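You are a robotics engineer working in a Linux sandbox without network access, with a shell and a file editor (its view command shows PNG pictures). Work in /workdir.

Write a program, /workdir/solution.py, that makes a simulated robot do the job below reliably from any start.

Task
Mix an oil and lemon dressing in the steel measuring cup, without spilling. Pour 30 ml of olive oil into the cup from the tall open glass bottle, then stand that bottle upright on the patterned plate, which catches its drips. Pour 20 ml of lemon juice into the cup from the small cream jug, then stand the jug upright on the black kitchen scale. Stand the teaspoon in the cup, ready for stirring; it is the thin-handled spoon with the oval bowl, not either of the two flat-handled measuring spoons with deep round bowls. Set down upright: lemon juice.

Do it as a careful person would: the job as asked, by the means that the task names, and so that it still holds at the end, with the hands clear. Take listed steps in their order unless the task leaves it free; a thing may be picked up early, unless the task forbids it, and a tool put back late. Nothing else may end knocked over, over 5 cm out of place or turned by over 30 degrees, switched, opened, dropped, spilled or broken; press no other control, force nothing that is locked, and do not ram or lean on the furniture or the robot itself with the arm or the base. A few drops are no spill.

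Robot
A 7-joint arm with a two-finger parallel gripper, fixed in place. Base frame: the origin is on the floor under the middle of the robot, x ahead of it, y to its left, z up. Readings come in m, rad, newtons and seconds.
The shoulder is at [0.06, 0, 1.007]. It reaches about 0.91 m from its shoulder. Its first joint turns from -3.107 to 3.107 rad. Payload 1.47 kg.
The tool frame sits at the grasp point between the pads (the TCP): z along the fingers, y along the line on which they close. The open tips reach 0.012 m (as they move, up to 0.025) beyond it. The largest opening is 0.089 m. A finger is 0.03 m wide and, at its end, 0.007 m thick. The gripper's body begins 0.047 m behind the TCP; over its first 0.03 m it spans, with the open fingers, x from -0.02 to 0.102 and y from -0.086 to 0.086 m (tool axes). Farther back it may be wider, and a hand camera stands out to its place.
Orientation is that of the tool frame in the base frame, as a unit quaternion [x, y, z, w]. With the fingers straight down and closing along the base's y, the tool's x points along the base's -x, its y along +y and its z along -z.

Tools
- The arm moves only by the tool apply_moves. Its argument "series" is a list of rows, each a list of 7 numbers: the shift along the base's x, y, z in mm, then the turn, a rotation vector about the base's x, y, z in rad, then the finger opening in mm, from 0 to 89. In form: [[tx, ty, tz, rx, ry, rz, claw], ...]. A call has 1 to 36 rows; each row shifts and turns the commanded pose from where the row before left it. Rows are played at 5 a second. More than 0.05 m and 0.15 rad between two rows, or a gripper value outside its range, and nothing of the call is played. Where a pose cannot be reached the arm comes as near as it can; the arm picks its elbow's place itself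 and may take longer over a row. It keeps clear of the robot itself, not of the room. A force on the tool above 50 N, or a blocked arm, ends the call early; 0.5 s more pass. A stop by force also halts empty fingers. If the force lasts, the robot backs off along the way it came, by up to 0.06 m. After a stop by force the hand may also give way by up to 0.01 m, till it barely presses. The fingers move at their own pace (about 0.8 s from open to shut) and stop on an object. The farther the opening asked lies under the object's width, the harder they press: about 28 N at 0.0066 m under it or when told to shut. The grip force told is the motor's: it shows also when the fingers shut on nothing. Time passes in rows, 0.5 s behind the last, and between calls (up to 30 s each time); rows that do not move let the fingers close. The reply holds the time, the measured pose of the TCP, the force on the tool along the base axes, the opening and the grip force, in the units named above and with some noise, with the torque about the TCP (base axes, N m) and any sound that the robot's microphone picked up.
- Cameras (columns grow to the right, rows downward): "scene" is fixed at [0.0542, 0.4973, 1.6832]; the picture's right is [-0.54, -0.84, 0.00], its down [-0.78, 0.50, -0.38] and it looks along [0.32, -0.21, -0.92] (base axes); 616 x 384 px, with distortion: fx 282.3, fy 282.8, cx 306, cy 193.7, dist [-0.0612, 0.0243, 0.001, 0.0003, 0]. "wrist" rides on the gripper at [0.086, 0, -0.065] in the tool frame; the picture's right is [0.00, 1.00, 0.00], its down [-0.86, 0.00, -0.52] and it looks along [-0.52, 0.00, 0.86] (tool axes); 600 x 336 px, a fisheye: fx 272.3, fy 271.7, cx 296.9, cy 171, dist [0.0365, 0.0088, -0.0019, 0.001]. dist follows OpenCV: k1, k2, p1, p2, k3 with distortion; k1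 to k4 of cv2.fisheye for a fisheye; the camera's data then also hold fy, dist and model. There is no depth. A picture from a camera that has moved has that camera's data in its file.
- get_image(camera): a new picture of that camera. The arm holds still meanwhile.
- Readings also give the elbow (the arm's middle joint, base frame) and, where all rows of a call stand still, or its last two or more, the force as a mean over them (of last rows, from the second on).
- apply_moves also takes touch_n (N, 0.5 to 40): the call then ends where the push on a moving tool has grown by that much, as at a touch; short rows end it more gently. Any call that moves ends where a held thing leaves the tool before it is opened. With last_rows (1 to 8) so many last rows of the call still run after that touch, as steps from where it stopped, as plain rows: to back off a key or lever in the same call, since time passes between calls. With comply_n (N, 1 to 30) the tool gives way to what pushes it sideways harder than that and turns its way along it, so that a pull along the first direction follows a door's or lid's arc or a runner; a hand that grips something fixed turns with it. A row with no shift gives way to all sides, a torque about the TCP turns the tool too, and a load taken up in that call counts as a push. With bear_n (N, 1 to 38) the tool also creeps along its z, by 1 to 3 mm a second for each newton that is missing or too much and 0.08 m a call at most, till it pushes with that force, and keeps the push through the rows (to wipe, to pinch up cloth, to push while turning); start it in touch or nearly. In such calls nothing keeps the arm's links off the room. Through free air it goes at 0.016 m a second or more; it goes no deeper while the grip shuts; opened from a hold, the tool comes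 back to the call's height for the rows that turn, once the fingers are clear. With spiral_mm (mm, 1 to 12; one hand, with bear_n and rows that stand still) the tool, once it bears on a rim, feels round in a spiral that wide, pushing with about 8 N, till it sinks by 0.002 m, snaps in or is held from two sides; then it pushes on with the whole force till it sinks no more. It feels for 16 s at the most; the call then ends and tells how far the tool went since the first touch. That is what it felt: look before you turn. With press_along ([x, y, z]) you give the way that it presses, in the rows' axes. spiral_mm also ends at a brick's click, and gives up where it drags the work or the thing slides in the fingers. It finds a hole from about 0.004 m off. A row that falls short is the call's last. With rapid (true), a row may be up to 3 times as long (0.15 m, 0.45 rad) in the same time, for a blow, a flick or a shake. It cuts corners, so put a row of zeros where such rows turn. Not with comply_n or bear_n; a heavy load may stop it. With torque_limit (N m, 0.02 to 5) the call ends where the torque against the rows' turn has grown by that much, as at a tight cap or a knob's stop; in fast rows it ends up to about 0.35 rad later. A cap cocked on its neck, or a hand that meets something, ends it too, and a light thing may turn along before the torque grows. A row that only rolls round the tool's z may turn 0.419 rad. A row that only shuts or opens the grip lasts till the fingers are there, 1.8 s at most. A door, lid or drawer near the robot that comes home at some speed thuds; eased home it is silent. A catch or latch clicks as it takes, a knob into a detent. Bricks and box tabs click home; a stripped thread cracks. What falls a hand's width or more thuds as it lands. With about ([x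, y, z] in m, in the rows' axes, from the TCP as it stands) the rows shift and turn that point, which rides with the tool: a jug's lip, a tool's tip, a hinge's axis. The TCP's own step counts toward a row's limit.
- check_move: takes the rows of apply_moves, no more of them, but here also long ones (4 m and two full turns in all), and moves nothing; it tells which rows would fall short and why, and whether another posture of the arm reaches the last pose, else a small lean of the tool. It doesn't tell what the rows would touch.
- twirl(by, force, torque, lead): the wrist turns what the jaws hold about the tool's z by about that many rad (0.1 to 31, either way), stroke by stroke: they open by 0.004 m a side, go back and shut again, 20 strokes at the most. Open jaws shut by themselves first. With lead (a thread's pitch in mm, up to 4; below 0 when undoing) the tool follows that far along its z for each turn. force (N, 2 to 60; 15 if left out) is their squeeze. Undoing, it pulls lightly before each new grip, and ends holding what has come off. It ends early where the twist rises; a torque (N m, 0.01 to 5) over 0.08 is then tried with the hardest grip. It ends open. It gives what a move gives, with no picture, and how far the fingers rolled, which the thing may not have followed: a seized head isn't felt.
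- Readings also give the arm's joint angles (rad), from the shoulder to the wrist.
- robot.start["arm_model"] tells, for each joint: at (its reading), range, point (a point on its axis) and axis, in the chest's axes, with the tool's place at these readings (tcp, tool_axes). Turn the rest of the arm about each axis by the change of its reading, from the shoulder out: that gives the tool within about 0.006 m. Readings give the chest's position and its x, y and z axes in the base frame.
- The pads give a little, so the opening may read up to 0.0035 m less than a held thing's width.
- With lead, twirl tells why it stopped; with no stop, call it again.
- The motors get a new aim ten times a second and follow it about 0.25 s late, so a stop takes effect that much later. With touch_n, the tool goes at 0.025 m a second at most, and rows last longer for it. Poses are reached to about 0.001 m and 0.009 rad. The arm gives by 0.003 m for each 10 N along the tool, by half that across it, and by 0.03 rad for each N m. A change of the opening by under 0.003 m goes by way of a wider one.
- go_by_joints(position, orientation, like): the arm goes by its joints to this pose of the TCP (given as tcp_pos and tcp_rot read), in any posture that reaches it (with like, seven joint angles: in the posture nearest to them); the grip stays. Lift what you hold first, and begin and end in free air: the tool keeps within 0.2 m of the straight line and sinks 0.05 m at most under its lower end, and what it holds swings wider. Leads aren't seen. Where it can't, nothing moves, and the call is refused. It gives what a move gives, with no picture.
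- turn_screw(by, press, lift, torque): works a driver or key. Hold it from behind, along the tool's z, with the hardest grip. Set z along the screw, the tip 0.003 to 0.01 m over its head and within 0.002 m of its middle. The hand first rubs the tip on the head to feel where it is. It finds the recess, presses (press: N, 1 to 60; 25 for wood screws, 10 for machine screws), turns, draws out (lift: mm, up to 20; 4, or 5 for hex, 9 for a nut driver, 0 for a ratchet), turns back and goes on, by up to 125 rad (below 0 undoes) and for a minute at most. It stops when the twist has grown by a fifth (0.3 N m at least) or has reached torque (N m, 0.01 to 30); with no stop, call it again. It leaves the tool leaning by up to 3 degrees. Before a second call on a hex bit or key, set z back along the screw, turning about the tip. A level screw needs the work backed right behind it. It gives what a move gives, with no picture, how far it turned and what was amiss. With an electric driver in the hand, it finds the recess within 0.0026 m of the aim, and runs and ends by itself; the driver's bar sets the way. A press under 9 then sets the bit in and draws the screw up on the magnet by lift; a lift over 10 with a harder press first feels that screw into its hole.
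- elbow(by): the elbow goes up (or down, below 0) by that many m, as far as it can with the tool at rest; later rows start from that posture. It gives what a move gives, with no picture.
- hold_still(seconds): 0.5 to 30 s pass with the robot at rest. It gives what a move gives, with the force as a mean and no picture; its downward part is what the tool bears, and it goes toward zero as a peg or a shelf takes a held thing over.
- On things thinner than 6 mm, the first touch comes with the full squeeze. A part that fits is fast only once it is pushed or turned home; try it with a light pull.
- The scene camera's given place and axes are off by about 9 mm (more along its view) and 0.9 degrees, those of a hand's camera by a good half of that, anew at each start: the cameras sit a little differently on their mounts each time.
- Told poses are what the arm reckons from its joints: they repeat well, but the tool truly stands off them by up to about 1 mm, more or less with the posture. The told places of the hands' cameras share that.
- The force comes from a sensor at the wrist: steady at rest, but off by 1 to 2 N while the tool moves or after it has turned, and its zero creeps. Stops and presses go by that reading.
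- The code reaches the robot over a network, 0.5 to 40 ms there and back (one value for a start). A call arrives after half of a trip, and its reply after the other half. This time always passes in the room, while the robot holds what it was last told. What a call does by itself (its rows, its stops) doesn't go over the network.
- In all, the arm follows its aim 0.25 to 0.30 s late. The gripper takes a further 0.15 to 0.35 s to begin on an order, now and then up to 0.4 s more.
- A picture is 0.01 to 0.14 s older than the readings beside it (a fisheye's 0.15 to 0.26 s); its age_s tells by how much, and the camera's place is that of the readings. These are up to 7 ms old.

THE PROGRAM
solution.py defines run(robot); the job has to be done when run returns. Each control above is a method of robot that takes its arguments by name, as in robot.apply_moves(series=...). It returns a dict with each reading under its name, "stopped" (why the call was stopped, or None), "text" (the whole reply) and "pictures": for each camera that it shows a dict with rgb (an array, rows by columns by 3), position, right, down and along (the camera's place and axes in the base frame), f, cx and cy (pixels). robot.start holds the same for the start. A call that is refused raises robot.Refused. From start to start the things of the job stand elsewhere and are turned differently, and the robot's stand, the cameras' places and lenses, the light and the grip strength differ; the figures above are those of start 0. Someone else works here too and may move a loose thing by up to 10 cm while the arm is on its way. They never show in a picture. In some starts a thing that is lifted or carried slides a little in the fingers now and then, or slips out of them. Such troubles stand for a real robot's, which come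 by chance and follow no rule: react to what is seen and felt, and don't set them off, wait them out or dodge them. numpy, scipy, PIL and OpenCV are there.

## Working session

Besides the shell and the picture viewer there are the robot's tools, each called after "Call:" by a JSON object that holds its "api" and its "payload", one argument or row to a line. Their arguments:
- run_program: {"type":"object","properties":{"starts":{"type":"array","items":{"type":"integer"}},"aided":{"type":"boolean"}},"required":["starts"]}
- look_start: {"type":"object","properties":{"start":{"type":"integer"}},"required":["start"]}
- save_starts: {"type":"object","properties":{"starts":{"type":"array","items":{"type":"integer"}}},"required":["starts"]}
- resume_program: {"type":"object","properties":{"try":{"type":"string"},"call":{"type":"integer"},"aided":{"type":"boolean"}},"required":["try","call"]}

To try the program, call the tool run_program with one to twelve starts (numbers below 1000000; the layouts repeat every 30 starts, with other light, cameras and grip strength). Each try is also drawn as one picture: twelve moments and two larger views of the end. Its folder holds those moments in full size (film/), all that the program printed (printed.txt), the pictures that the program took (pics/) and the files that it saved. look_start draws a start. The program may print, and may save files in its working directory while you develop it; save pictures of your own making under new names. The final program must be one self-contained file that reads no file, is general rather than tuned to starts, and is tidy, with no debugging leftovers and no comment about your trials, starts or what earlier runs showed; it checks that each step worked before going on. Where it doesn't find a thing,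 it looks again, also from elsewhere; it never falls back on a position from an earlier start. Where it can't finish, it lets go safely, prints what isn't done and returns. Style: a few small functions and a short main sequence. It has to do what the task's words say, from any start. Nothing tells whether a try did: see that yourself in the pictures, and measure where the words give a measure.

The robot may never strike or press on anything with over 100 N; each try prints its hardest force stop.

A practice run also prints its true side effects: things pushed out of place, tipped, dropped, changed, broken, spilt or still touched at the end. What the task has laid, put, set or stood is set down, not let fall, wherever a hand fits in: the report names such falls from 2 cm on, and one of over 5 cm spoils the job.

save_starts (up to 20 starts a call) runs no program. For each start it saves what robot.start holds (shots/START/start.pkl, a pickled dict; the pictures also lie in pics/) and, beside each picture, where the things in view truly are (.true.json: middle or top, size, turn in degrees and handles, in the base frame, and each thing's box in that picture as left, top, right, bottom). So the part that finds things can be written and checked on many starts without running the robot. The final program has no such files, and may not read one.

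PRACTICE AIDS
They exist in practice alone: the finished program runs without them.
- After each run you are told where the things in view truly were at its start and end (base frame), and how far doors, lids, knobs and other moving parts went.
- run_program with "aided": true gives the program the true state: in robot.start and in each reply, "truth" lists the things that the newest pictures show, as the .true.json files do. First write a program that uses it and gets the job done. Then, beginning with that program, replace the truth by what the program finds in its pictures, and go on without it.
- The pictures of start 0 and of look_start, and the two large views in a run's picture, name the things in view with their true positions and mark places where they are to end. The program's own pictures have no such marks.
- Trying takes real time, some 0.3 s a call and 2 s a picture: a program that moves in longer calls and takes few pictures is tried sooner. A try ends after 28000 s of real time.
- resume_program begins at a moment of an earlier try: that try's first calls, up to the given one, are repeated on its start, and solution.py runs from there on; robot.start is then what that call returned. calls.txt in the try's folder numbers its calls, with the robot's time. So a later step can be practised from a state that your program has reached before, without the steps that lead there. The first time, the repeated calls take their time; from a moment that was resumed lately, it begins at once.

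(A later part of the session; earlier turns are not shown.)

Call:
{"api": "run_program", "payload": {
  "starts": [150,105,101,102,103,106,107,109,110,113,119,100]
}}

```text
start 150: the program ran to its end; ended at 441 s after 204 calls; force stops 0; side effects: none; picture: runs/024_start150/film.png
truly, at the start (base frame, m): olive oil bottle middle [0.443, 0.084, 1.034], turned 69.0 degrees; steel measuring cup middle [0.352, 0.181, 0.932], turned -59.0 degrees; salad plate middle [0.317, 0.667, 0.911], turned 120.0 degrees; lemon juice jug middle [0.047, 0.535, 0.95], turned -116.0 degrees; kitchen scale pan top [0.582, 0.582, 0.918], turned -45.0 degrees; teaspoon middle [0.59, 0.236, 0.907], turned -127.0 degrees; big measuring spoon middle [0.394, 0.327, 0.909], turned -45.0 degrees
truly, at the end (base frame, m): olive oil bottle middle [0.319, 0.668, 1.039], turned 65.0 degrees; steel measuring cup middle [0.352, 0.181, 0.932], turned -59.0 degrees; salad plate middle [0.317, 0.667, 0.911], turned 120.0 degrees; lemon juice jug middle [0.557, 0.577, 0.968], turned 172.0 degrees; kitchen scale pan top [0.582, 0.582, 0.918], turned -45.0 degrees; teaspoon middle [0.341, 0.149, 0.953], turned 46.0 degrees; big measuring spoon middle [0.394, 0.327, 0.909], turned -45.0 degrees; radish sprout middle [0.743, 0.134, 0.914], turned -107.0 degrees; small measuring spoon middle [0.436, 0.37, 0.906], turned -45.0 degrees; grey bowl middle [0.771, 0.106, 0.946], turned -45.0 degrees; lettuce leaf middle [0.757, 0.078, 0.918], turned -37.0 degrees; pak choi leaf middle [0.779, 0.144, 0.911], turned -174.0 degrees; pak choi leaf middle [0.787, 0.075, 0.911], turned 32.0 degrees; cress sprig middle [0.811, 0.111, 0.917], turned 102.0 degrees; kitchen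 scale tare button middle [0.547, 0.47, 0.919], slid to -0.0 (shut 0.0, open 0.002); salt dish middle [0.756, 0.417, 0.923], turned -45.0 degrees
truly, parts that move: kitchen scale tare button slides from 0 (shut) to 2 (open) mm: -0 at the start, -0 to -0 on the way, -0 at the end
Poured about 30 ml of oil and 19 ml of lemon juice.

start 105: the program ran to its end; ended at 547 s after 238 calls; force stops 0; side effects: none; picture: runs/024_start105/film.png
truly, at the start (base frame, m): olive oil bottle middle [0.35, -0.22, 1.034], turned -174.0 degrees; steel measuring cup middle [0.488, -0.215, 0.932], turned -91.0 degrees; salad plate middle [0.705, 0.372, 0.911], turned -87.0 degrees; lemon juice jug middle [0.338, 0.3, 0.95], turned 39.0 degrees; kitchen scale pan top [0.878, 0.021, 0.918], turned -90.0 degrees; teaspoon middle [0.748, -0.25, 0.907], turned 2.0 degrees
truly, at the end (base frame, m): olive oil bottle middle [0.706, 0.371, 1.039], turned -64.0 degrees; steel measuring cup middle [0.488, -0.215, 0.932], turned -91.0 degrees; salad plate middle [0.705, 0.372, 0.911], turned -87.0 degrees; lemon juice jug middle [0.875, 0.004, 0.968], turned -70.0 degrees; kitchen scale pan top [0.878, 0.021, 0.918], turned -90.0 degrees; teaspoon middle [0.468, -0.246, 0.953], turned 40.0 degrees; big measuring spoon middle [0.565, -0.027, 0.909], turned -90.0 degrees; radish sprout middle [0.675, -0.41, 0.914], turned -152.0 degrees; grey bowl middle [0.675, -0.449, 0.946], turned -90.0 degrees; lettuce leaf middle [0.645, -0.459, 0.918], turned -82.0 degrees; small measuring spoon middle [0.625, -0.026, 0.906], turned -90.0 degrees; pak choi leaf middle [0.707, -0.428, 0.911], turned 141.0 degrees; pak choi leaf middle [0.664, -0.483, 0.911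], turned -13.0 degrees; cress sprig middle [0.706, -0.474, 0.917], turned 57.0 degrees; salt dish middle [0.78, -0.14, 0.923], turned -90.0 degrees
truly, parts that move: kitchen scale tare button slides from 0 (shut) to 2 (open) mm: -0 at the start, -0 to -0 on the way, -0 at the end; top drawer slides from 0 (shut) to 475 (open) mm: 0 at the start, 0 to 0 on the way, 0 at the end; second drawer slides from 0 (shut) to 475 (open) mm: 0 at the start, 0 to 0 on the way, 0 at the end
Trouble: the spoon is not to be seen where it was.
Trouble: the spoon is not to be seen where it was.
Poured about 29 ml of oil and 19 ml of lemon juice.

start 101: the program ran to its end; ended at 522 s after 250 calls; force stops 0; side effects: none; picture: runs/024_start101/film.png
truly, at the start (base frame, m): olive oil bottle middle [0.504, 0.025, 1.034], turned -71.0 degrees; steel measuring cup middle [0.353, 0.134, 0.932], turned -94.0 degrees; salad plate middle [0.28, 0.635, 0.911], turned -145.0 degrees; lemon juice jug middle [0.003, 0.574, 0.95], turned 149.0 degrees; kitchen scale pan top [0.586, 0.586, 0.918], turned -45.0 degrees; teaspoon middle [0.649, 0.268, 0.907], turned 74.0 degrees
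truly, at the end (base frame, m): olive oil bottle middle [0.28, 0.637, 1.039], turned -56.0 degrees; steel measuring cup middle [0.353, 0.134, 0.932], turned -94.0 degrees; salad plate middle [0.28, 0.635, 0.911], turned -145.0 degrees; lemon juice jug middle [0.56, 0.585, 0.968], turned 154.0 degrees; kitchen scale pan top [0.586, 0.586, 0.918], turned -45.0 degrees; teaspoon middle [0.36, 0.093, 0.953], turned 106.0 degrees; big measuring spoon middle [0.398, 0.331, 0.909], turned -45.0 degrees; small measuring spoon middle [0.441, 0.374, 0.906], turned -45.0 degrees
truly, parts that move: kitchen scale tare button slides from 0 (shut) to 2 (open) mm: -0 at the start, -0 to -0 on the way, -0 at the end
Poured about 30 ml of oil and 20 ml of lemon juice.

start 102: the program ran to its end; ended at 434 s after 209 calls; force stops 0; side effects: none; picture: runs/024_start102/film.png
truly, at the start (base frame, m): olive oil bottle middle [0.345, -0.265, 1.034], turned -162.0 degrees; steel measuring cup middle [0.458, -0.142, 0.932], turned 82.0 degrees; salad plate middle [0.728, 0.196, 0.911], turned 143.0 degrees; lemon juice jug middle [0.399, 0.094, 0.95], turned -148.0 degrees; kitchen scale pan top [0.878, -0.074, 0.918], turned -90.0 degrees; teaspoon middle [0.626, -0.357, 0.907], turned -145.0 degrees
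truly, at the end (base frame, m): olive oil bottle middle [0.729, 0.196, 1.039], turned -119.0 degrees; steel measuring cup middle [0.458, -0.141, 0.932], turned 82.0 degrees; salad plate middle [0.728, 0.196, 0.911], turned 143.0 degrees; lemon juice jug middle [0.861, -0.09, 0.968], turned -113.0 degrees; kitchen scale pan top [0.878, -0.074, 0.918], turned -90.0 degrees; teaspoon middle [0.475, -0.105, 0.953], turned -124.0 degrees; big measuring spoon middle [0.565, -0.122, 0.909], turned -90.0 degrees; small measuring spoon middle [0.625, -0.121, 0.906], turned -90.0 degrees; kitchen scale tare button middle [0.774, -0.129, 0.919], slid to -0.0 (shut 0.0, open 0.002); salt dish middle [0.78, -0.24, 0.923], turned -90.0 degrees
truly, parts that move: kitchen scale tare button slides from 0 (shut) to 2 (open) mm: -0 at the start, -0 to -0 on the way, -0 at the end; top drawer slides from 0 (shut) to 475 (open) mm: 0 at the start, 0 to 0 on the way, 0 at the end; second drawer slides from 0 (shut) to 475 (open) mm: 0 at the start, 0 to 0 on the way, 0 at the end
Poured about 30 ml of oil and 19 ml of lemon juice.

start 103: the program ran to its end; ended at 429 s after 202 calls; force stops 0; side effects: none; picture: runs/024_start103/film.png
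truly, at the start (base frame, m): olive oil bottle middle [0.303, -0.439, 1.034], turned 31.0 degrees; steel measuring cup middle [0.401, -0.241, 0.932], turned 34.0 degrees; salad plate middle [0.736, 0.296, 0.911], turned 76.0 degrees; lemon juice jug middle [0.434, 0.395, 0.95], turned 72.0 degrees; kitchen scale pan top [0.878, 0.009, 0.918], turned -90.0 degrees; teaspoon middle [0.656, -0.214, 0.907], turned -97.0 degrees
truly, at the end (base frame, m): olive oil bottle middle [0.734, 0.297, 1.039], turned 61.0 degrees; steel measuring cup middle [0.401, -0.241, 0.932], turned 34.0 degrees; salad plate middle [0.736, 0.296, 0.911], turned 76.0 degrees; lemon juice jug middle [0.869, 0.027, 0.968], turned 88.0 degrees; kitchen scale pan top [0.878, 0.009, 0.918], turned -90.0 degrees; teaspoon middle [0.423, -0.208, 0.953], turned -107.0 degrees; big measuring spoon middle [0.565, -0.039, 0.909], turned -90.0 degrees; small measuring spoon middle [0.625, -0.038, 0.906], turned -90.0 degrees; salt dish middle [0.78, -0.14, 0.923], turned -90.0 degrees; radish sprout middle [0.675, -0.422, 0.914], turned -152.0 degrees; kitchen scale tare button middle [0.774, -0.046, 0.919], slid to -0.0 (shut 0.0, open 0.002); grey bowl middle [0.675, -0.461, 0.946], turned -90.0 degrees; lettuce leaf middle [0.645, -0.471, 0.918], turned -82.0 degrees
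truly, parts that move: kitchen scale tare button slides from 0 (shut) to 2 (open) mm: -0 at the start, -0 to -0 on the way, -0 at the end; top drawer slides from 0 (shut) to 475 (open) mm: 0 at the start, 0 to 0 on the way, 0 at the end; second drawer slides from 0 (shut) to 475 (open) mm: 0 at the start, 0 to 0 on the way, 0 at the end
Poured about 30 ml of oil and 20 ml of lemon juice.

start 106: the program ran to its end; ended at 479 s after 233 calls; force stops 0; side effects: none; picture: runs/024_start106/film.png
truly, at the start (base frame, m): olive oil bottle middle [0.353, -0.616, 1.034], turned 123.0 degrees; steel measuring cup middle [0.32, -0.329, 0.932], turned 26.0 degrees; salad plate middle [0.69, 0.094, 0.911], turned -119.0 degrees; lemon juice jug middle [0.403, -0.083, 0.95], turned 81.0 degrees; kitchen scale pan top [0.878, -0.185, 0.918], turned -90.0 degrees; teaspoon middle [0.57, -0.45, 0.907], turned 88.0 degrees
truly, at the end (base frame, m): olive oil bottle middle [0.69, 0.092, 1.039], turned 177.0 degrees; steel measuring cup middle [0.32, -0.329, 0.932], turned 26.0 degrees; salad plate middle [0.69, 0.094, 0.911], turned -119.0 degrees; lemon juice jug middle [0.859, -0.197, 0.968], turned -121.0 degrees; kitchen scale pan top [0.878, -0.185, 0.918], turned -90.0 degrees; teaspoon middle [0.319, -0.351, 0.957], turned 62.0 degrees; big measuring spoon middle [0.565, -0.233, 0.909], turned -90.0 degrees; small measuring spoon middle [0.625, -0.232, 0.906], turned -90.0 degrees
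truly, parts that move: top drawer slides from 0 (shut) to 475 (open) mm: 0 at the start, 0 to 0 on the way, 0 at the end; kitchen scale tare button slides from 0 (shut) to 2 (open) mm: -0 at the start, -0 to -0 on the way, -0 at the end
Poured about 31 ml of oil and 19 ml of lemon juice.

start 107: the program ran to its end; ended at 476 s after 221 calls; force stops 0; side effects: none; picture: runs/024_start107/film.png
truly, at the start (base frame, m): olive oil bottle middle [0.053, -0.54, 1.034], turned -88.0 degrees; steel measuring cup middle [0.124, -0.305, 0.932], turned -174.0 degrees; salad plate middle [0.56, -0.294, 0.911], turned -139.0 degrees; lemon juice jug middle [0.421, -0.149, 0.95], turned -61.0 degrees; kitchen scale pan top [0.559, -0.612, 0.918], turned -135.0 degrees; teaspoon middle [0.233, -0.608, 0.907], turned -63.0 degrees; big measuring spoon middle [0.304, -0.425, 0.909], turned -135.0 degrees
truly, at the end (base frame, m): olive oil bottle middle [0.563, -0.295, 1.039], turned -51.0 degrees; steel measuring cup middle [0.124, -0.305, 0.932], turned -174.0 degrees; salad plate middle [0.56, -0.294, 0.911], turned -139.0 degrees; lemon juice jug middle [0.56, -0.592, 0.968], turned 64.0 degrees; teaspoon middle [0.093, -0.286, 0.953], turned -53.0 degrees; big measuring spoon middle [0.304, -0.425, 0.909], turned -135.0 degrees; small measuring spoon middle [0.346, -0.467, 0.906], turned -135.0 degrees; kitchen scale tare button middle [0.446, -0.578, 0.919], slid to -0.0 (shut 0.0, open 0.002); salt dish middle [0.347, -0.686, 0.923], turned -135.0 degrees
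truly, parts that move: kitchen scale tare button slides from 0 (shut) to 2 (open) mm: -0 at the start, -0 to -0 on the way, -0 at the end
Poured about 30 ml of oil and 20 ml of lemon juice.

start 109: the program ran to its end; ended at 467 s after 216 calls; force stops 0; side effects: none; picture: runs/024_start109/film.png
truly, at the start (base frame, m): olive oil bottle middle [0.458, -0.298, 1.034], turned -63.0 degrees; steel measuring cup middle [0.352, 0.122, 0.932], turned -34.0 degrees; salad plate middle [0.728, 0.258, 0.911], turned -170.0 degrees; lemon juice jug middle [0.484, 0.194, 0.95], turned 96.0 degrees; kitchen scale pan top [0.945, 0.0, 0.918], turned -90.0 degrees; teaspoon middle [0.513, -0.063, 0.907], turned -59.0 degrees; big measuring spoon middle [0.632, -0.048, 0.909], turned -90.0 degrees
truly, at the end (base frame, m): olive oil bottle middle [0.731, 0.263, 1.039], turned -13.0 degrees; steel measuring cup middle [0.352, 0.122, 0.932], turned -34.0 degrees; salad plate middle [0.728, 0.258, 0.911], turned -170.0 degrees; lemon juice jug middle [0.906, -0.01, 0.968], turned -124.0 degrees; kitchen scale pan top [0.945, 0.0, 0.918], turned -90.0 degrees; teaspoon middle [0.353, 0.136, 0.953], turned -65.0 degrees
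truly, parts that move: top drawer slides from 0 (shut) to 475 (open) mm: 0 at the start, 0 to 0 on the way, 0 at the end; kitchen scale tare button slides from 0 (shut) to 2 (open) mm: -0 at the start, -0 to -0 on the way, -0 at the end
Poured about 30 ml of oil and 19 ml of lemon juice.

start 110: the program ran to its end; ended at 519 s after 232 calls; force stops 0; side effects: none; picture: runs/024_start110/film.png
truly, at the start (base frame, m): olive oil bottle middle [0.527, 0.073, 1.034], turned 67.0 degrees; steel measuring cup middle [0.304, 0.198, 0.932], turned 119.0 degrees; salad plate middle [0.245, 0.845, 0.911], turned 141.0 degrees; lemon juice jug middle [0.183, 0.461, 0.95], turned -26.0 degrees; kitchen scale pan top [0.544, 0.698, 0.918], turned -45.0 degrees; teaspoon middle [0.473, 0.351, 0.907], turned 87.0 degrees; big measuring spoon middle [0.356, 0.443, 0.909], turned -45.0 degrees
truly, at the end (base frame, m): olive oil bottle middle [0.247, 0.837, 1.039], turned 70.0 degrees; steel measuring cup middle [0.304, 0.198, 0.932], turned 119.0 degrees; salad plate middle [0.245, 0.845, 0.911], turned 141.0 degrees; lemon juice jug middle [0.544, 0.673, 0.968], turned -66.0 degrees; kitchen scale pan top [0.544, 0.698, 0.918], turned -45.0 degrees; teaspoon middle [0.31, 0.188, 0.953], turned 114.0 degrees; big measuring spoon middle [0.356, 0.443, 0.909], turned -45.0 degrees
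truly, parts that move: kitchen scale tare button slides from 0 (shut) to 2 (open) mm: -0 at the start, -0 to -0 on the way, -0 at the end
Trouble: the spoon is not to be seen where it was.
Poured about 30 ml of oil and 21 ml of lemon juice.

start 113: the program ran to its end; ended at 406 s after 190 calls; force stops 0; side effects: none; picture: runs/024_start113/film.png
truly, at the start (base frame, m): olive oil bottle middle [0.535, -0.054, 1.034], turned 87.0 degrees; steel measuring cup middle [0.472, 0.113, 0.932], turned 72.0 degrees; salad plate middle [0.26, 0.571, 0.911], turned -45.0 degrees; lemon juice jug middle [0.081, 0.434, 0.95], turned 19.0 degrees; kitchen scale pan top [0.577, 0.577, 0.918], turned -45.0 degrees; teaspoon middle [0.609, 0.25, 0.907], turned 49.0 degrees
truly, at the end (base frame, m): olive oil bottle middle [0.261, 0.571, 1.039], turned 144.0 degrees; steel measuring cup middle [0.472, 0.113, 0.932], turned 72.0 degrees; salad plate middle [0.26, 0.571, 0.911], turned -45.0 degrees; lemon juice jug middle [0.579, 0.557, 0.968], turned -58.0 degrees; kitchen scale pan top [0.577, 0.577, 0.918], turned -45.0 degrees; teaspoon middle [0.466, 0.1, 0.955], turned 88.0 degrees; grey bowl middle [0.766, 0.101, 0.946], turned -45.0 degrees; radish sprout middle [0.738, 0.129, 0.914], turned -107.0 degrees; lettuce leaf middle [0.752, 0.073, 0.918], turned -37.0 degrees; pak choi leaf middle [0.774, 0.139, 0.911], turned -174.0 degrees; pak choi leaf middle [0.782, 0.07, 0.911], turned 32.0 degrees; cress sprig middle [0.806, 0.106, 0.917], turned 102.0 degrees; big measuring spoon middle [0.389, 0.322, 0.909], turned -45.0 degrees; small measuring spoon middle [0.431, 0.365, 0.906], turned -45.0 degrees; salt dish middle [0.721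, 0.382, 0.923], turned -45.0 degrees
truly, parts that move: kitchen scale tare button slides from 0 (shut) to 2 (open) mm: -0 at the start, -0 to -0 on the way, -0 at the end; top drawer slides from 0 (shut) to 475 (open) mm: 0 at the start, 0 to 0 on the way, 0 at the end
Poured about 30 ml of oil and 20 ml of lemon juice.

start 119: the program ran to its end; ended at 561 s after 249 calls; force stops 0; side effects: none; picture: runs/024_start119/film.png
truly, at the start (base frame, m): olive oil bottle middle [0.704, -0.085, 1.034], turned 163.0 degrees; steel measuring cup middle [0.447, 0.036, 0.932], turned 167.0 degrees; salad plate middle [0.314, 0.637, 0.911], turned -130.0 degrees; lemon juice jug middle [0.2, 0.32, 0.95], turned -39.0 degrees; kitchen scale pan top [0.647, 0.595, 0.918], turned -45.0 degrees; teaspoon middle [0.582, 0.205, 0.907], turned -98.0 degrees
truly, at the end (base frame, m): olive oil bottle middle [0.314, 0.637, 1.039], turned -126.0 degrees; steel measuring cup middle [0.447, 0.036, 0.932], turned 167.0 degrees; salad plate middle [0.314, 0.637, 0.911], turned -130.0 degrees; lemon juice jug middle [0.645, 0.576, 0.968], turned -72.0 degrees; kitchen scale pan top [0.647, 0.595, 0.918], turned -45.0 degrees; teaspoon middle [0.438, 0.068, 0.955], turned -82.0 degrees; big measuring spoon middle [0.459, 0.34, 0.909], turned -45.0 degrees; small measuring spoon middle [0.501, 0.383, 0.906], turned -45.0 degrees
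truly, parts that move: kitchen scale tare button slides from 0 (shut) to 2 (open) mm: -0 at the start, -0 to -0 on the way, -0 at the end
Trouble: the spoon is not to be seen where it was.
Poured about 29 ml of oil and 20 ml of lemon juice.

start 100: the program ran to its end; ended at 904 s after 398 calls; force stops 0; side effects: none; picture: runs/024_start100/film.png
truly, at the start (base frame, m): olive oil bottle middle [0.382, -0.589, 1.034], turned 59.0 degrees; steel measuring cup middle [0.323, -0.278, 0.932], turned -155.0 degrees; salad plate middle [0.653, 0.147, 0.911], turned 7.0 degrees; lemon juice jug middle [0.455, 0.013, 0.95], turned 93.0 degrees; kitchen scale pan top [0.878, -0.148, 0.918], turned -90.0 degrees; teaspoon middle [0.696, -0.425, 0.907], turned 11.0 degrees
truly, at the end (base frame, m): olive oil bottle middle [0.655, 0.149, 1.039], turned 90.0 degrees; steel measuring cup middle [0.323, -0.278, 0.932], turned -155.0 degrees; salad plate middle [0.653, 0.147, 0.911], turned 7.0 degrees; lemon juice jug middle [0.856, -0.13, 0.968], turned 106.0 degrees; kitchen scale pan top [0.878, -0.148, 0.918], turned -90.0 degrees; teaspoon middle [0.286, -0.297, 0.953], turned 26.0 degrees; big measuring spoon middle [0.565, -0.196, 0.909], turned -90.0 degrees
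truly, parts that move: kitchen scale tare button slides from 0 (shut) to 2 (open) mm: -0 at the start, -0 to -0 on the way, -0 at the end; top drawer slides from 0 (shut) to 475 (open) mm: 0 at the start, 0 to 0 on the way, 0 at the end
Trouble: the bottle has slid too far in the fingers.
Trouble: the bottle has slid too far in the fingers.
Trouble: the spoon is not where it seemed to be.
Poured about 29 ml of oil and 19 ml of lemon juice.
```

```bash
cd /workdir && cmp solution.py clean024.py && echo same; cat dev/disp2.py; ls
```

```text
same
# scale displays of a clean run: python3 dev/disp2.py RUN START...
exec(open('/workdir/dev/vz.py').read())
def pics(d):
    F=sorted([f for f in glob.glob(f'runs/{d}/pics/*wrist*.png') if '/000_' not in f],key=lambda f:int(f.split('/')[-1].split('_')[0]))
    return [dict(json.load(open(f[:-4]+'.json')),file=f) for f in F]
if __name__=='__main__':
  rows=[]
  for S in sys.argv[2:]:
    L=pics(f'{sys.argv[1]}_start{S}'); ims=[]; c=[]; P=layout(int(S)%30)['scale']; mount=mounting([Picture(rgb(e)) for e in L[:9]])
    jug=None
    for i,e in list(enumerate(L))[::-1]:
        if i<len(L)-(45 if S in('75','85') else 11): break
        p=Picture(rgb(e),mount); m=place_of(P@shift(-.085,0,.018)); ray=m-p.position; px=p.pixel(m)
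        if 25<px.real<575 and 20<px.imag<316 and ray@p.axes[:,2]>0: c.append((norm(ray)**2/-ray[2],i))
    for _,i in sorted(c)[:3]:
            e=L[i]; p=Picture(e,mount)
            y,x=np.meshgrid(np.linspace(.05,-.05,150),np.linspace(-.061,-.109,70))
            px=p.pixel(carried(P,np.dstack([x,y,0*x+.018]).reshape(-1,3))).reshape(x.shape)
            im=cv2.remap(e['rgb'][...,::-1].copy(),px.real.astype('f4'),px.imag.astype('f4'),cv2.INTER_CUBIC)
            cv2.putText(im,'%s:%d'%(S,i),(2,10),0,0.4,(0,255,0),1); ims.append(im)
    while len(ims)<3: ims.append(np.zeros((70,150,3),'u1'))
    rows.append(np.hstack(ims)); print(S,len(L),vec(mount).round(1))
  while len(rows)%3: rows.append(rows[0]*0)
  cv2.imwrite('v/s.png',np.vstack([np.hstack(rows[i:i+3]) for i in range(0,len(rows),3)]))
clean023.py
clean024.py
dev
mk.sh
mont.py
pics
rect.py
runs
shots
solution.py
src
src_old1
src_old2
src_old3
src_old4
src_old5
src_old6
src_old7
src_old8
src_old9
start0
t1.py
t2.py
t3.py
t4.py
t5.py
v
vs.py
zoom.py
```

```bash
cd /workdir && sed -i "s/S in('75','85')/S in('105','110','119','100')/" dev/disp2.py && timeout 280 python3 dev/disp2.py 024 150 105 101 102 103 106 107 109 110 113 119 100
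```

```text
150 59 [ 4.5 -2.9 -0.9  0.   0.1  0.2]
105 76 [ 2.   5.2 -0.9 -0.  -0.   0. ]
101 70 [ 0.5 -0.3 -3.3  0.   0.   0.1]
102 58 [-1.8  0.4  4.5 -0.   0.1  0.2]
103 58 [ -1.6  -4.1 -11.5  -0.1   0.1   0.2]
106 66 [ 0.1 -1.5 -8.9  0.1 -0.   0.2]
107 64 [-1.3 -3.2  8.7  0.   0.1  0.1]
109 63 [-2.  -1.1 -3.2  0.  -0.  -0. ]
110 69 [-1.1 -2.2 -4.2  0.   0.   0.1]
113 54 [-3.   3.8 -2.7  0.  -0.   0. ]
119 76 [-0.5 -0.8 -0.7 -0.   0.   0.1]
100 121 [ 5.5 -8.5 -0.7  0.   0.2  0.2]
```

View /workdir/v/s.png

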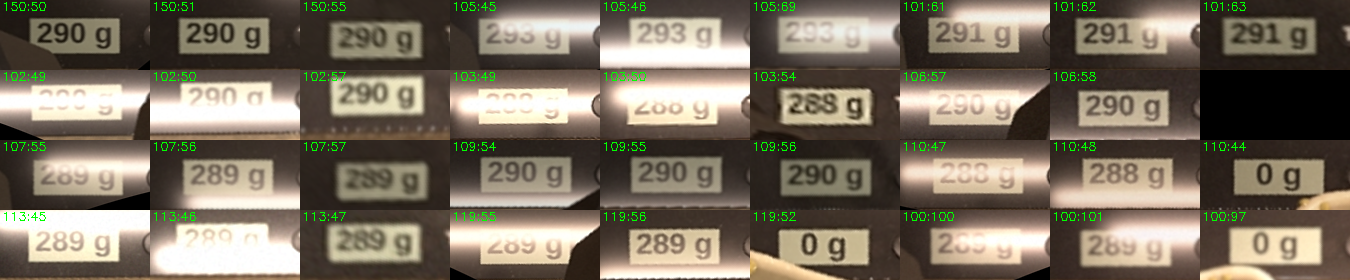

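```bash
cd /workdir && for s in 105 110 119 100; do echo "== $s"; ls runs/024_start$s | tr '\n' ' '; echo; cat runs/024_start$s/printed.txt; done
```

```text
== 105
calls.txt film film.png pics printed.txt solution.py 
Trouble: the spoon is not to be seen where it was.
Trouble: the spoon is not to be seen where it was.
Poured about 29 ml of oil and 19 ml of lemon juice.
== 110
calls.txt film film.png pics printed.txt solution.py 
Trouble: the spoon is not to be seen where it was.
Poured about 30 ml of oil and 21 ml of lemon juice.
== 119
calls.txt film film.png pics printed.txt solution.py 
Trouble: the spoon is not to be seen where it was.
Poured about 29 ml of oil and 20 ml of lemon juice.
== 100
calls.txt film film.png pics printed.txt solution.py 
Trouble: the bottle has slid too far in the fingers.
Trouble: the bottle has slid too far in the fingers.
Trouble: the spoon is not where it seemed to be.
Poured about 29 ml of oil and 19 ml of lemon juice.
```

```bash
cd /workdir && ls runs | grep 024; wc -l runs/024_start105/calls.txt; cut -c1-170 runs/024_start105/calls.txt | tail -n 130 | head -n 130
```

```text
024_start100
024_start101
024_start102
024_start103
024_start105
024_start106
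024_start107
024_start109
024_start110
024_start113
024_start119
024_start150
238 runs/024_start105/calls.txt
109 248.6 s apply_moves
110 250.4 s apply_moves
111 250.8 s get_image
112 252.4 s apply_moves
113 254.2 s apply_moves
114 255.8 s apply_moves
115 257.5 s apply_moves
116 259.4 s apply_moves
117 259.8 s get_image
118 262.6 s apply_moves
119 264.4 s apply_moves
120 264.8 s get_image
121 266.4 s apply_moves
122 268.2 s apply_moves
123 269.7 s apply_moves
124 271.5 s apply_moves
125 273.4 s apply_moves
126 273.8 s get_image
127 276.7 s apply_moves
128 278.6 s apply_moves
129 279.0 s get_image
130 280.7 s apply_moves
131 282.4 s apply_moves
132 283.8 s apply_moves
133 285.5 s apply_moves
134 287.4 s apply_moves
135 287.9 s get_image
136 290.7 s apply_moves
137 292.4 s apply_moves
138 292.9 s get_image
139 294.5 s apply_moves
140 296.2 s apply_moves
141 297.6 s apply_moves
142 299.3 s apply_moves
143 301.2 s apply_moves
144 301.6 s get_image
145 304.6 s apply_moves
146 307.3 s apply_moves
147 312.6 s apply_moves
148 313.1 s get_image
149 319.2 s apply_moves
150 319.6 s get_image
151 325.1 s apply_moves
152 325.6 s get_image
153 327.5 s apply_moves
154 328.2 s apply_moves
155 330.5 s apply_moves
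156 332.2 s apply_moves
157 332.6 s get_image
158 334.9 s go_by_joints
159 335.4 s get_image
160 337.7 s go_by_joints
161 338.1 s get_image
162 344.4 s go_by_joints
163 345.8 s go_by_joints
164 347.3 s go_by_joints
165 347.7 s get_image
166 364.2 s apply_moves
167 365.6 s go_by_joints
168 367.8 s go_by_joints
169 368.2 s get_image
170 370.0 s go_by_joints
171 370.4 s get_image
172 371.6 s go_by_joints
173 372.0 s get_image
174 373.1 s go_by_joints
175 373.5 s get_image
176 374.6 s go_by_joints
177 375.0 s get_image
178 376.9 s go_by_joints
179 377.3 s get_image
180 378.4 s go_by_joints
181 378.8 s get_image
182 380.0 s go_by_joints
183 380.4 s get_image
184 381.6 s go_by_joints
185 382.0 s get_image
186 413.2 s go_by_joints
187 414.4 s go_by_joints
188 414.8 s get_image
189 421.7 s go_by_joints
190 422.1 s get_image
191 438.1 s apply_moves
192 439.3 s go_by_joints
193 441.3 s go_by_joints
194 441.7 s get_image
195 443.6 s go_by_joints
196 444.0 s get_image
197 445.1 s go_by_joints
198 445.5 s get_image
199 446.6 s go_by_joints
200 447.0 s get_image
201 448.1 s go_by_joints
202 448.5 s get_image
203 450.4 s go_by_joints
204 450.8 s get_image
205 451.9 s go_by_joints
206 452.3 s get_image
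207 453.6 s go_by_joints
208 454.0 s get_image
209 455.1 s go_by_joints
210 455.5 s get_image
211 486.8 s go_by_joints
212 488.9 s go_by_joints
213 489.3 s get_image
214 495.9 s go_by_joints
215 497.3 s go_by_joints
216 497.7 s get_image
217 502.9 s apply_moves
218 505.4 s apply_moves
219 505.9 s get_image
220 509.7 s apply_moves
221 512.1 s apply_moves
222 512.8 s apply_moves
223 514.5 s apply_moves
224 517.0 s apply_moves
225 517.4 s get_image
226 522.6 s apply_moves
227 523.1 s get_image
228 529.0 s apply_moves
229 531.1 s apply_moves
230 533.6 s apply_moves
231 534.0 s get_image
232 535.8 s apply_moves
233 538.1 s apply_moves
234 540.0 s apply_moves
235 541.4 s go_by_joints
236 543.3 s go_by_joints
237 543.7 s get_image
238 546.9 s apply_moves
```

```bash
cd /workdir && ls runs/024_start105/pics | grep png | sed -n 30,50p | tr '\n' ' '; python3 - <<'E'
import glob,cv2,numpy as np
F=sorted([f for f in glob.glob('runs/024_start105/pics/*wrist*.png') if '/000_' not in f],key=lambda f:int(f.split('/')[-1].split('_')[0]))
sel=F[28:46:2]
ims=[]
for f in sel:
    im=cv2.imread(f); cv2.putText(im,f.split('/')[-1],(4,16),0,.6,(0,255,0),2); ims.append(im)
cv2.imwrite('v/p105.png',np.vstack([np.hstack(ims[i:i+3]) for i in range(0,9,3)]))
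E
```

```text
109_wrist.png 116_wrist.png 120_wrist.png 123_wrist.png 126_wrist.png 128_wrist.png 132_wrist.png 135_wrist.png 142_wrist.png 145_wrist.png 152_wrist.png 155_wrist.png 162_wrist.png 165_wrist.png 172_wrist.png 176_wrist.png 179_wrist.png 181_wrist.png 186_wrist.png 188_wrist.png 191_wrist.png 
```

View /workdir/v/p105.png

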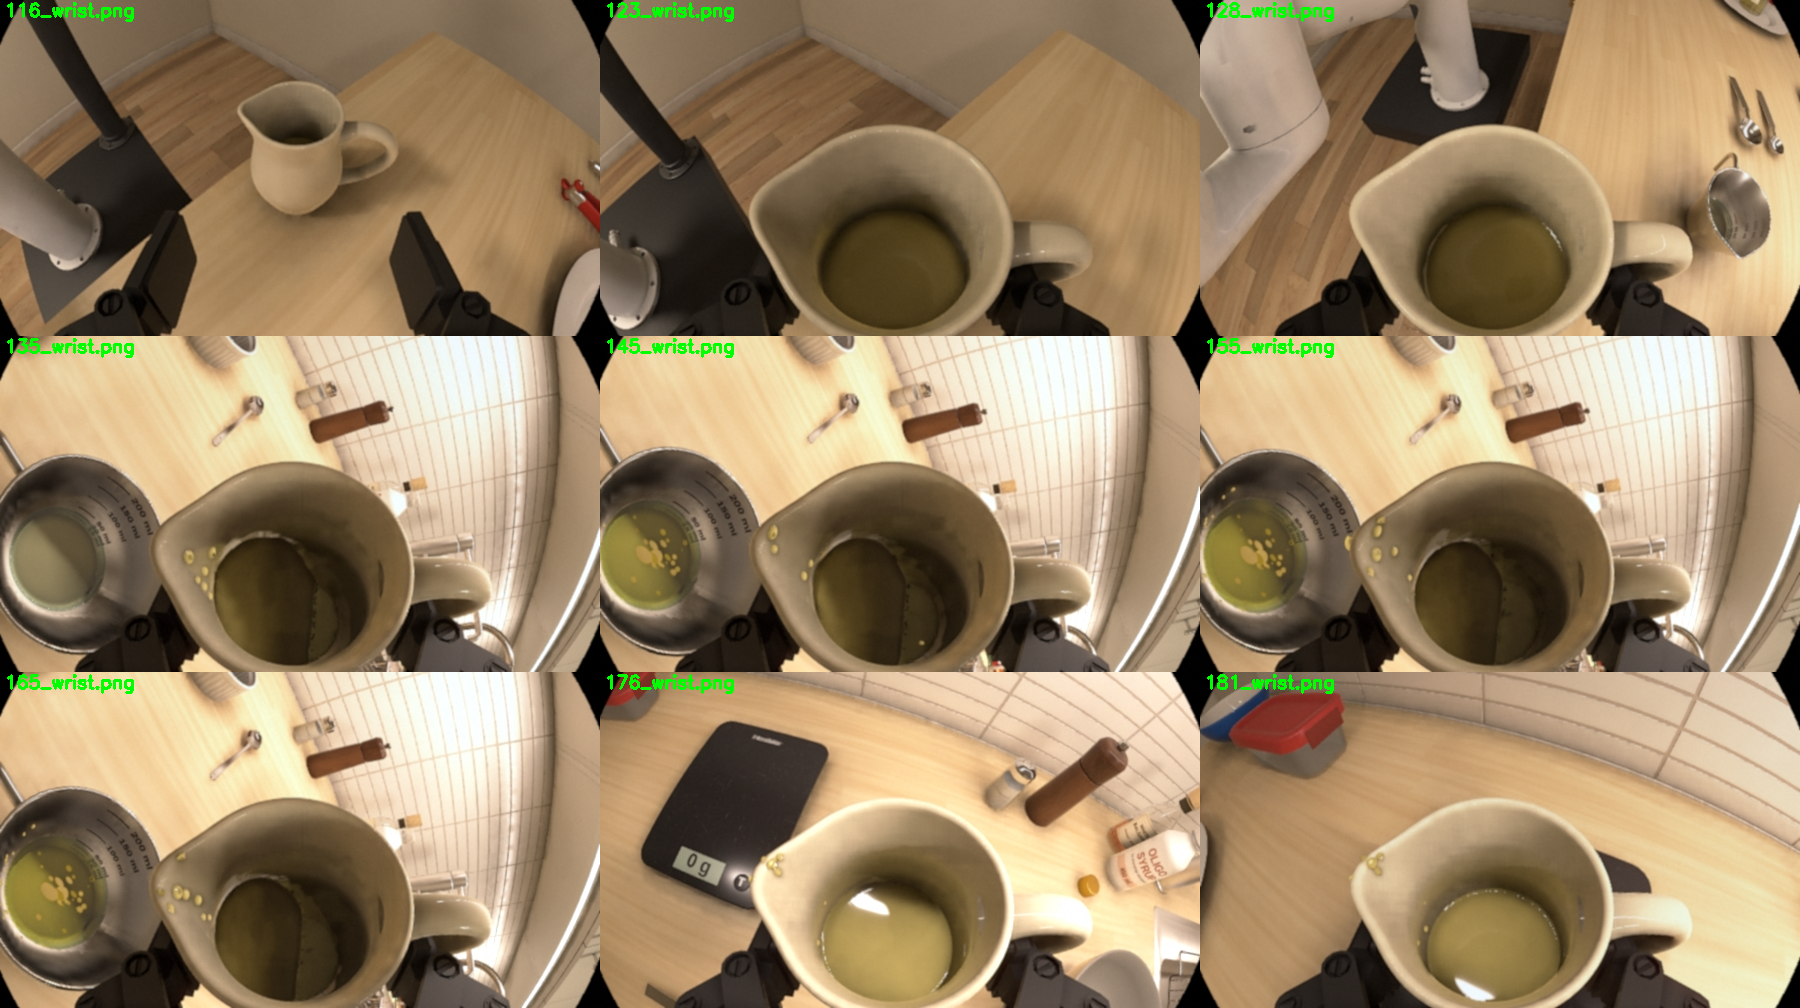

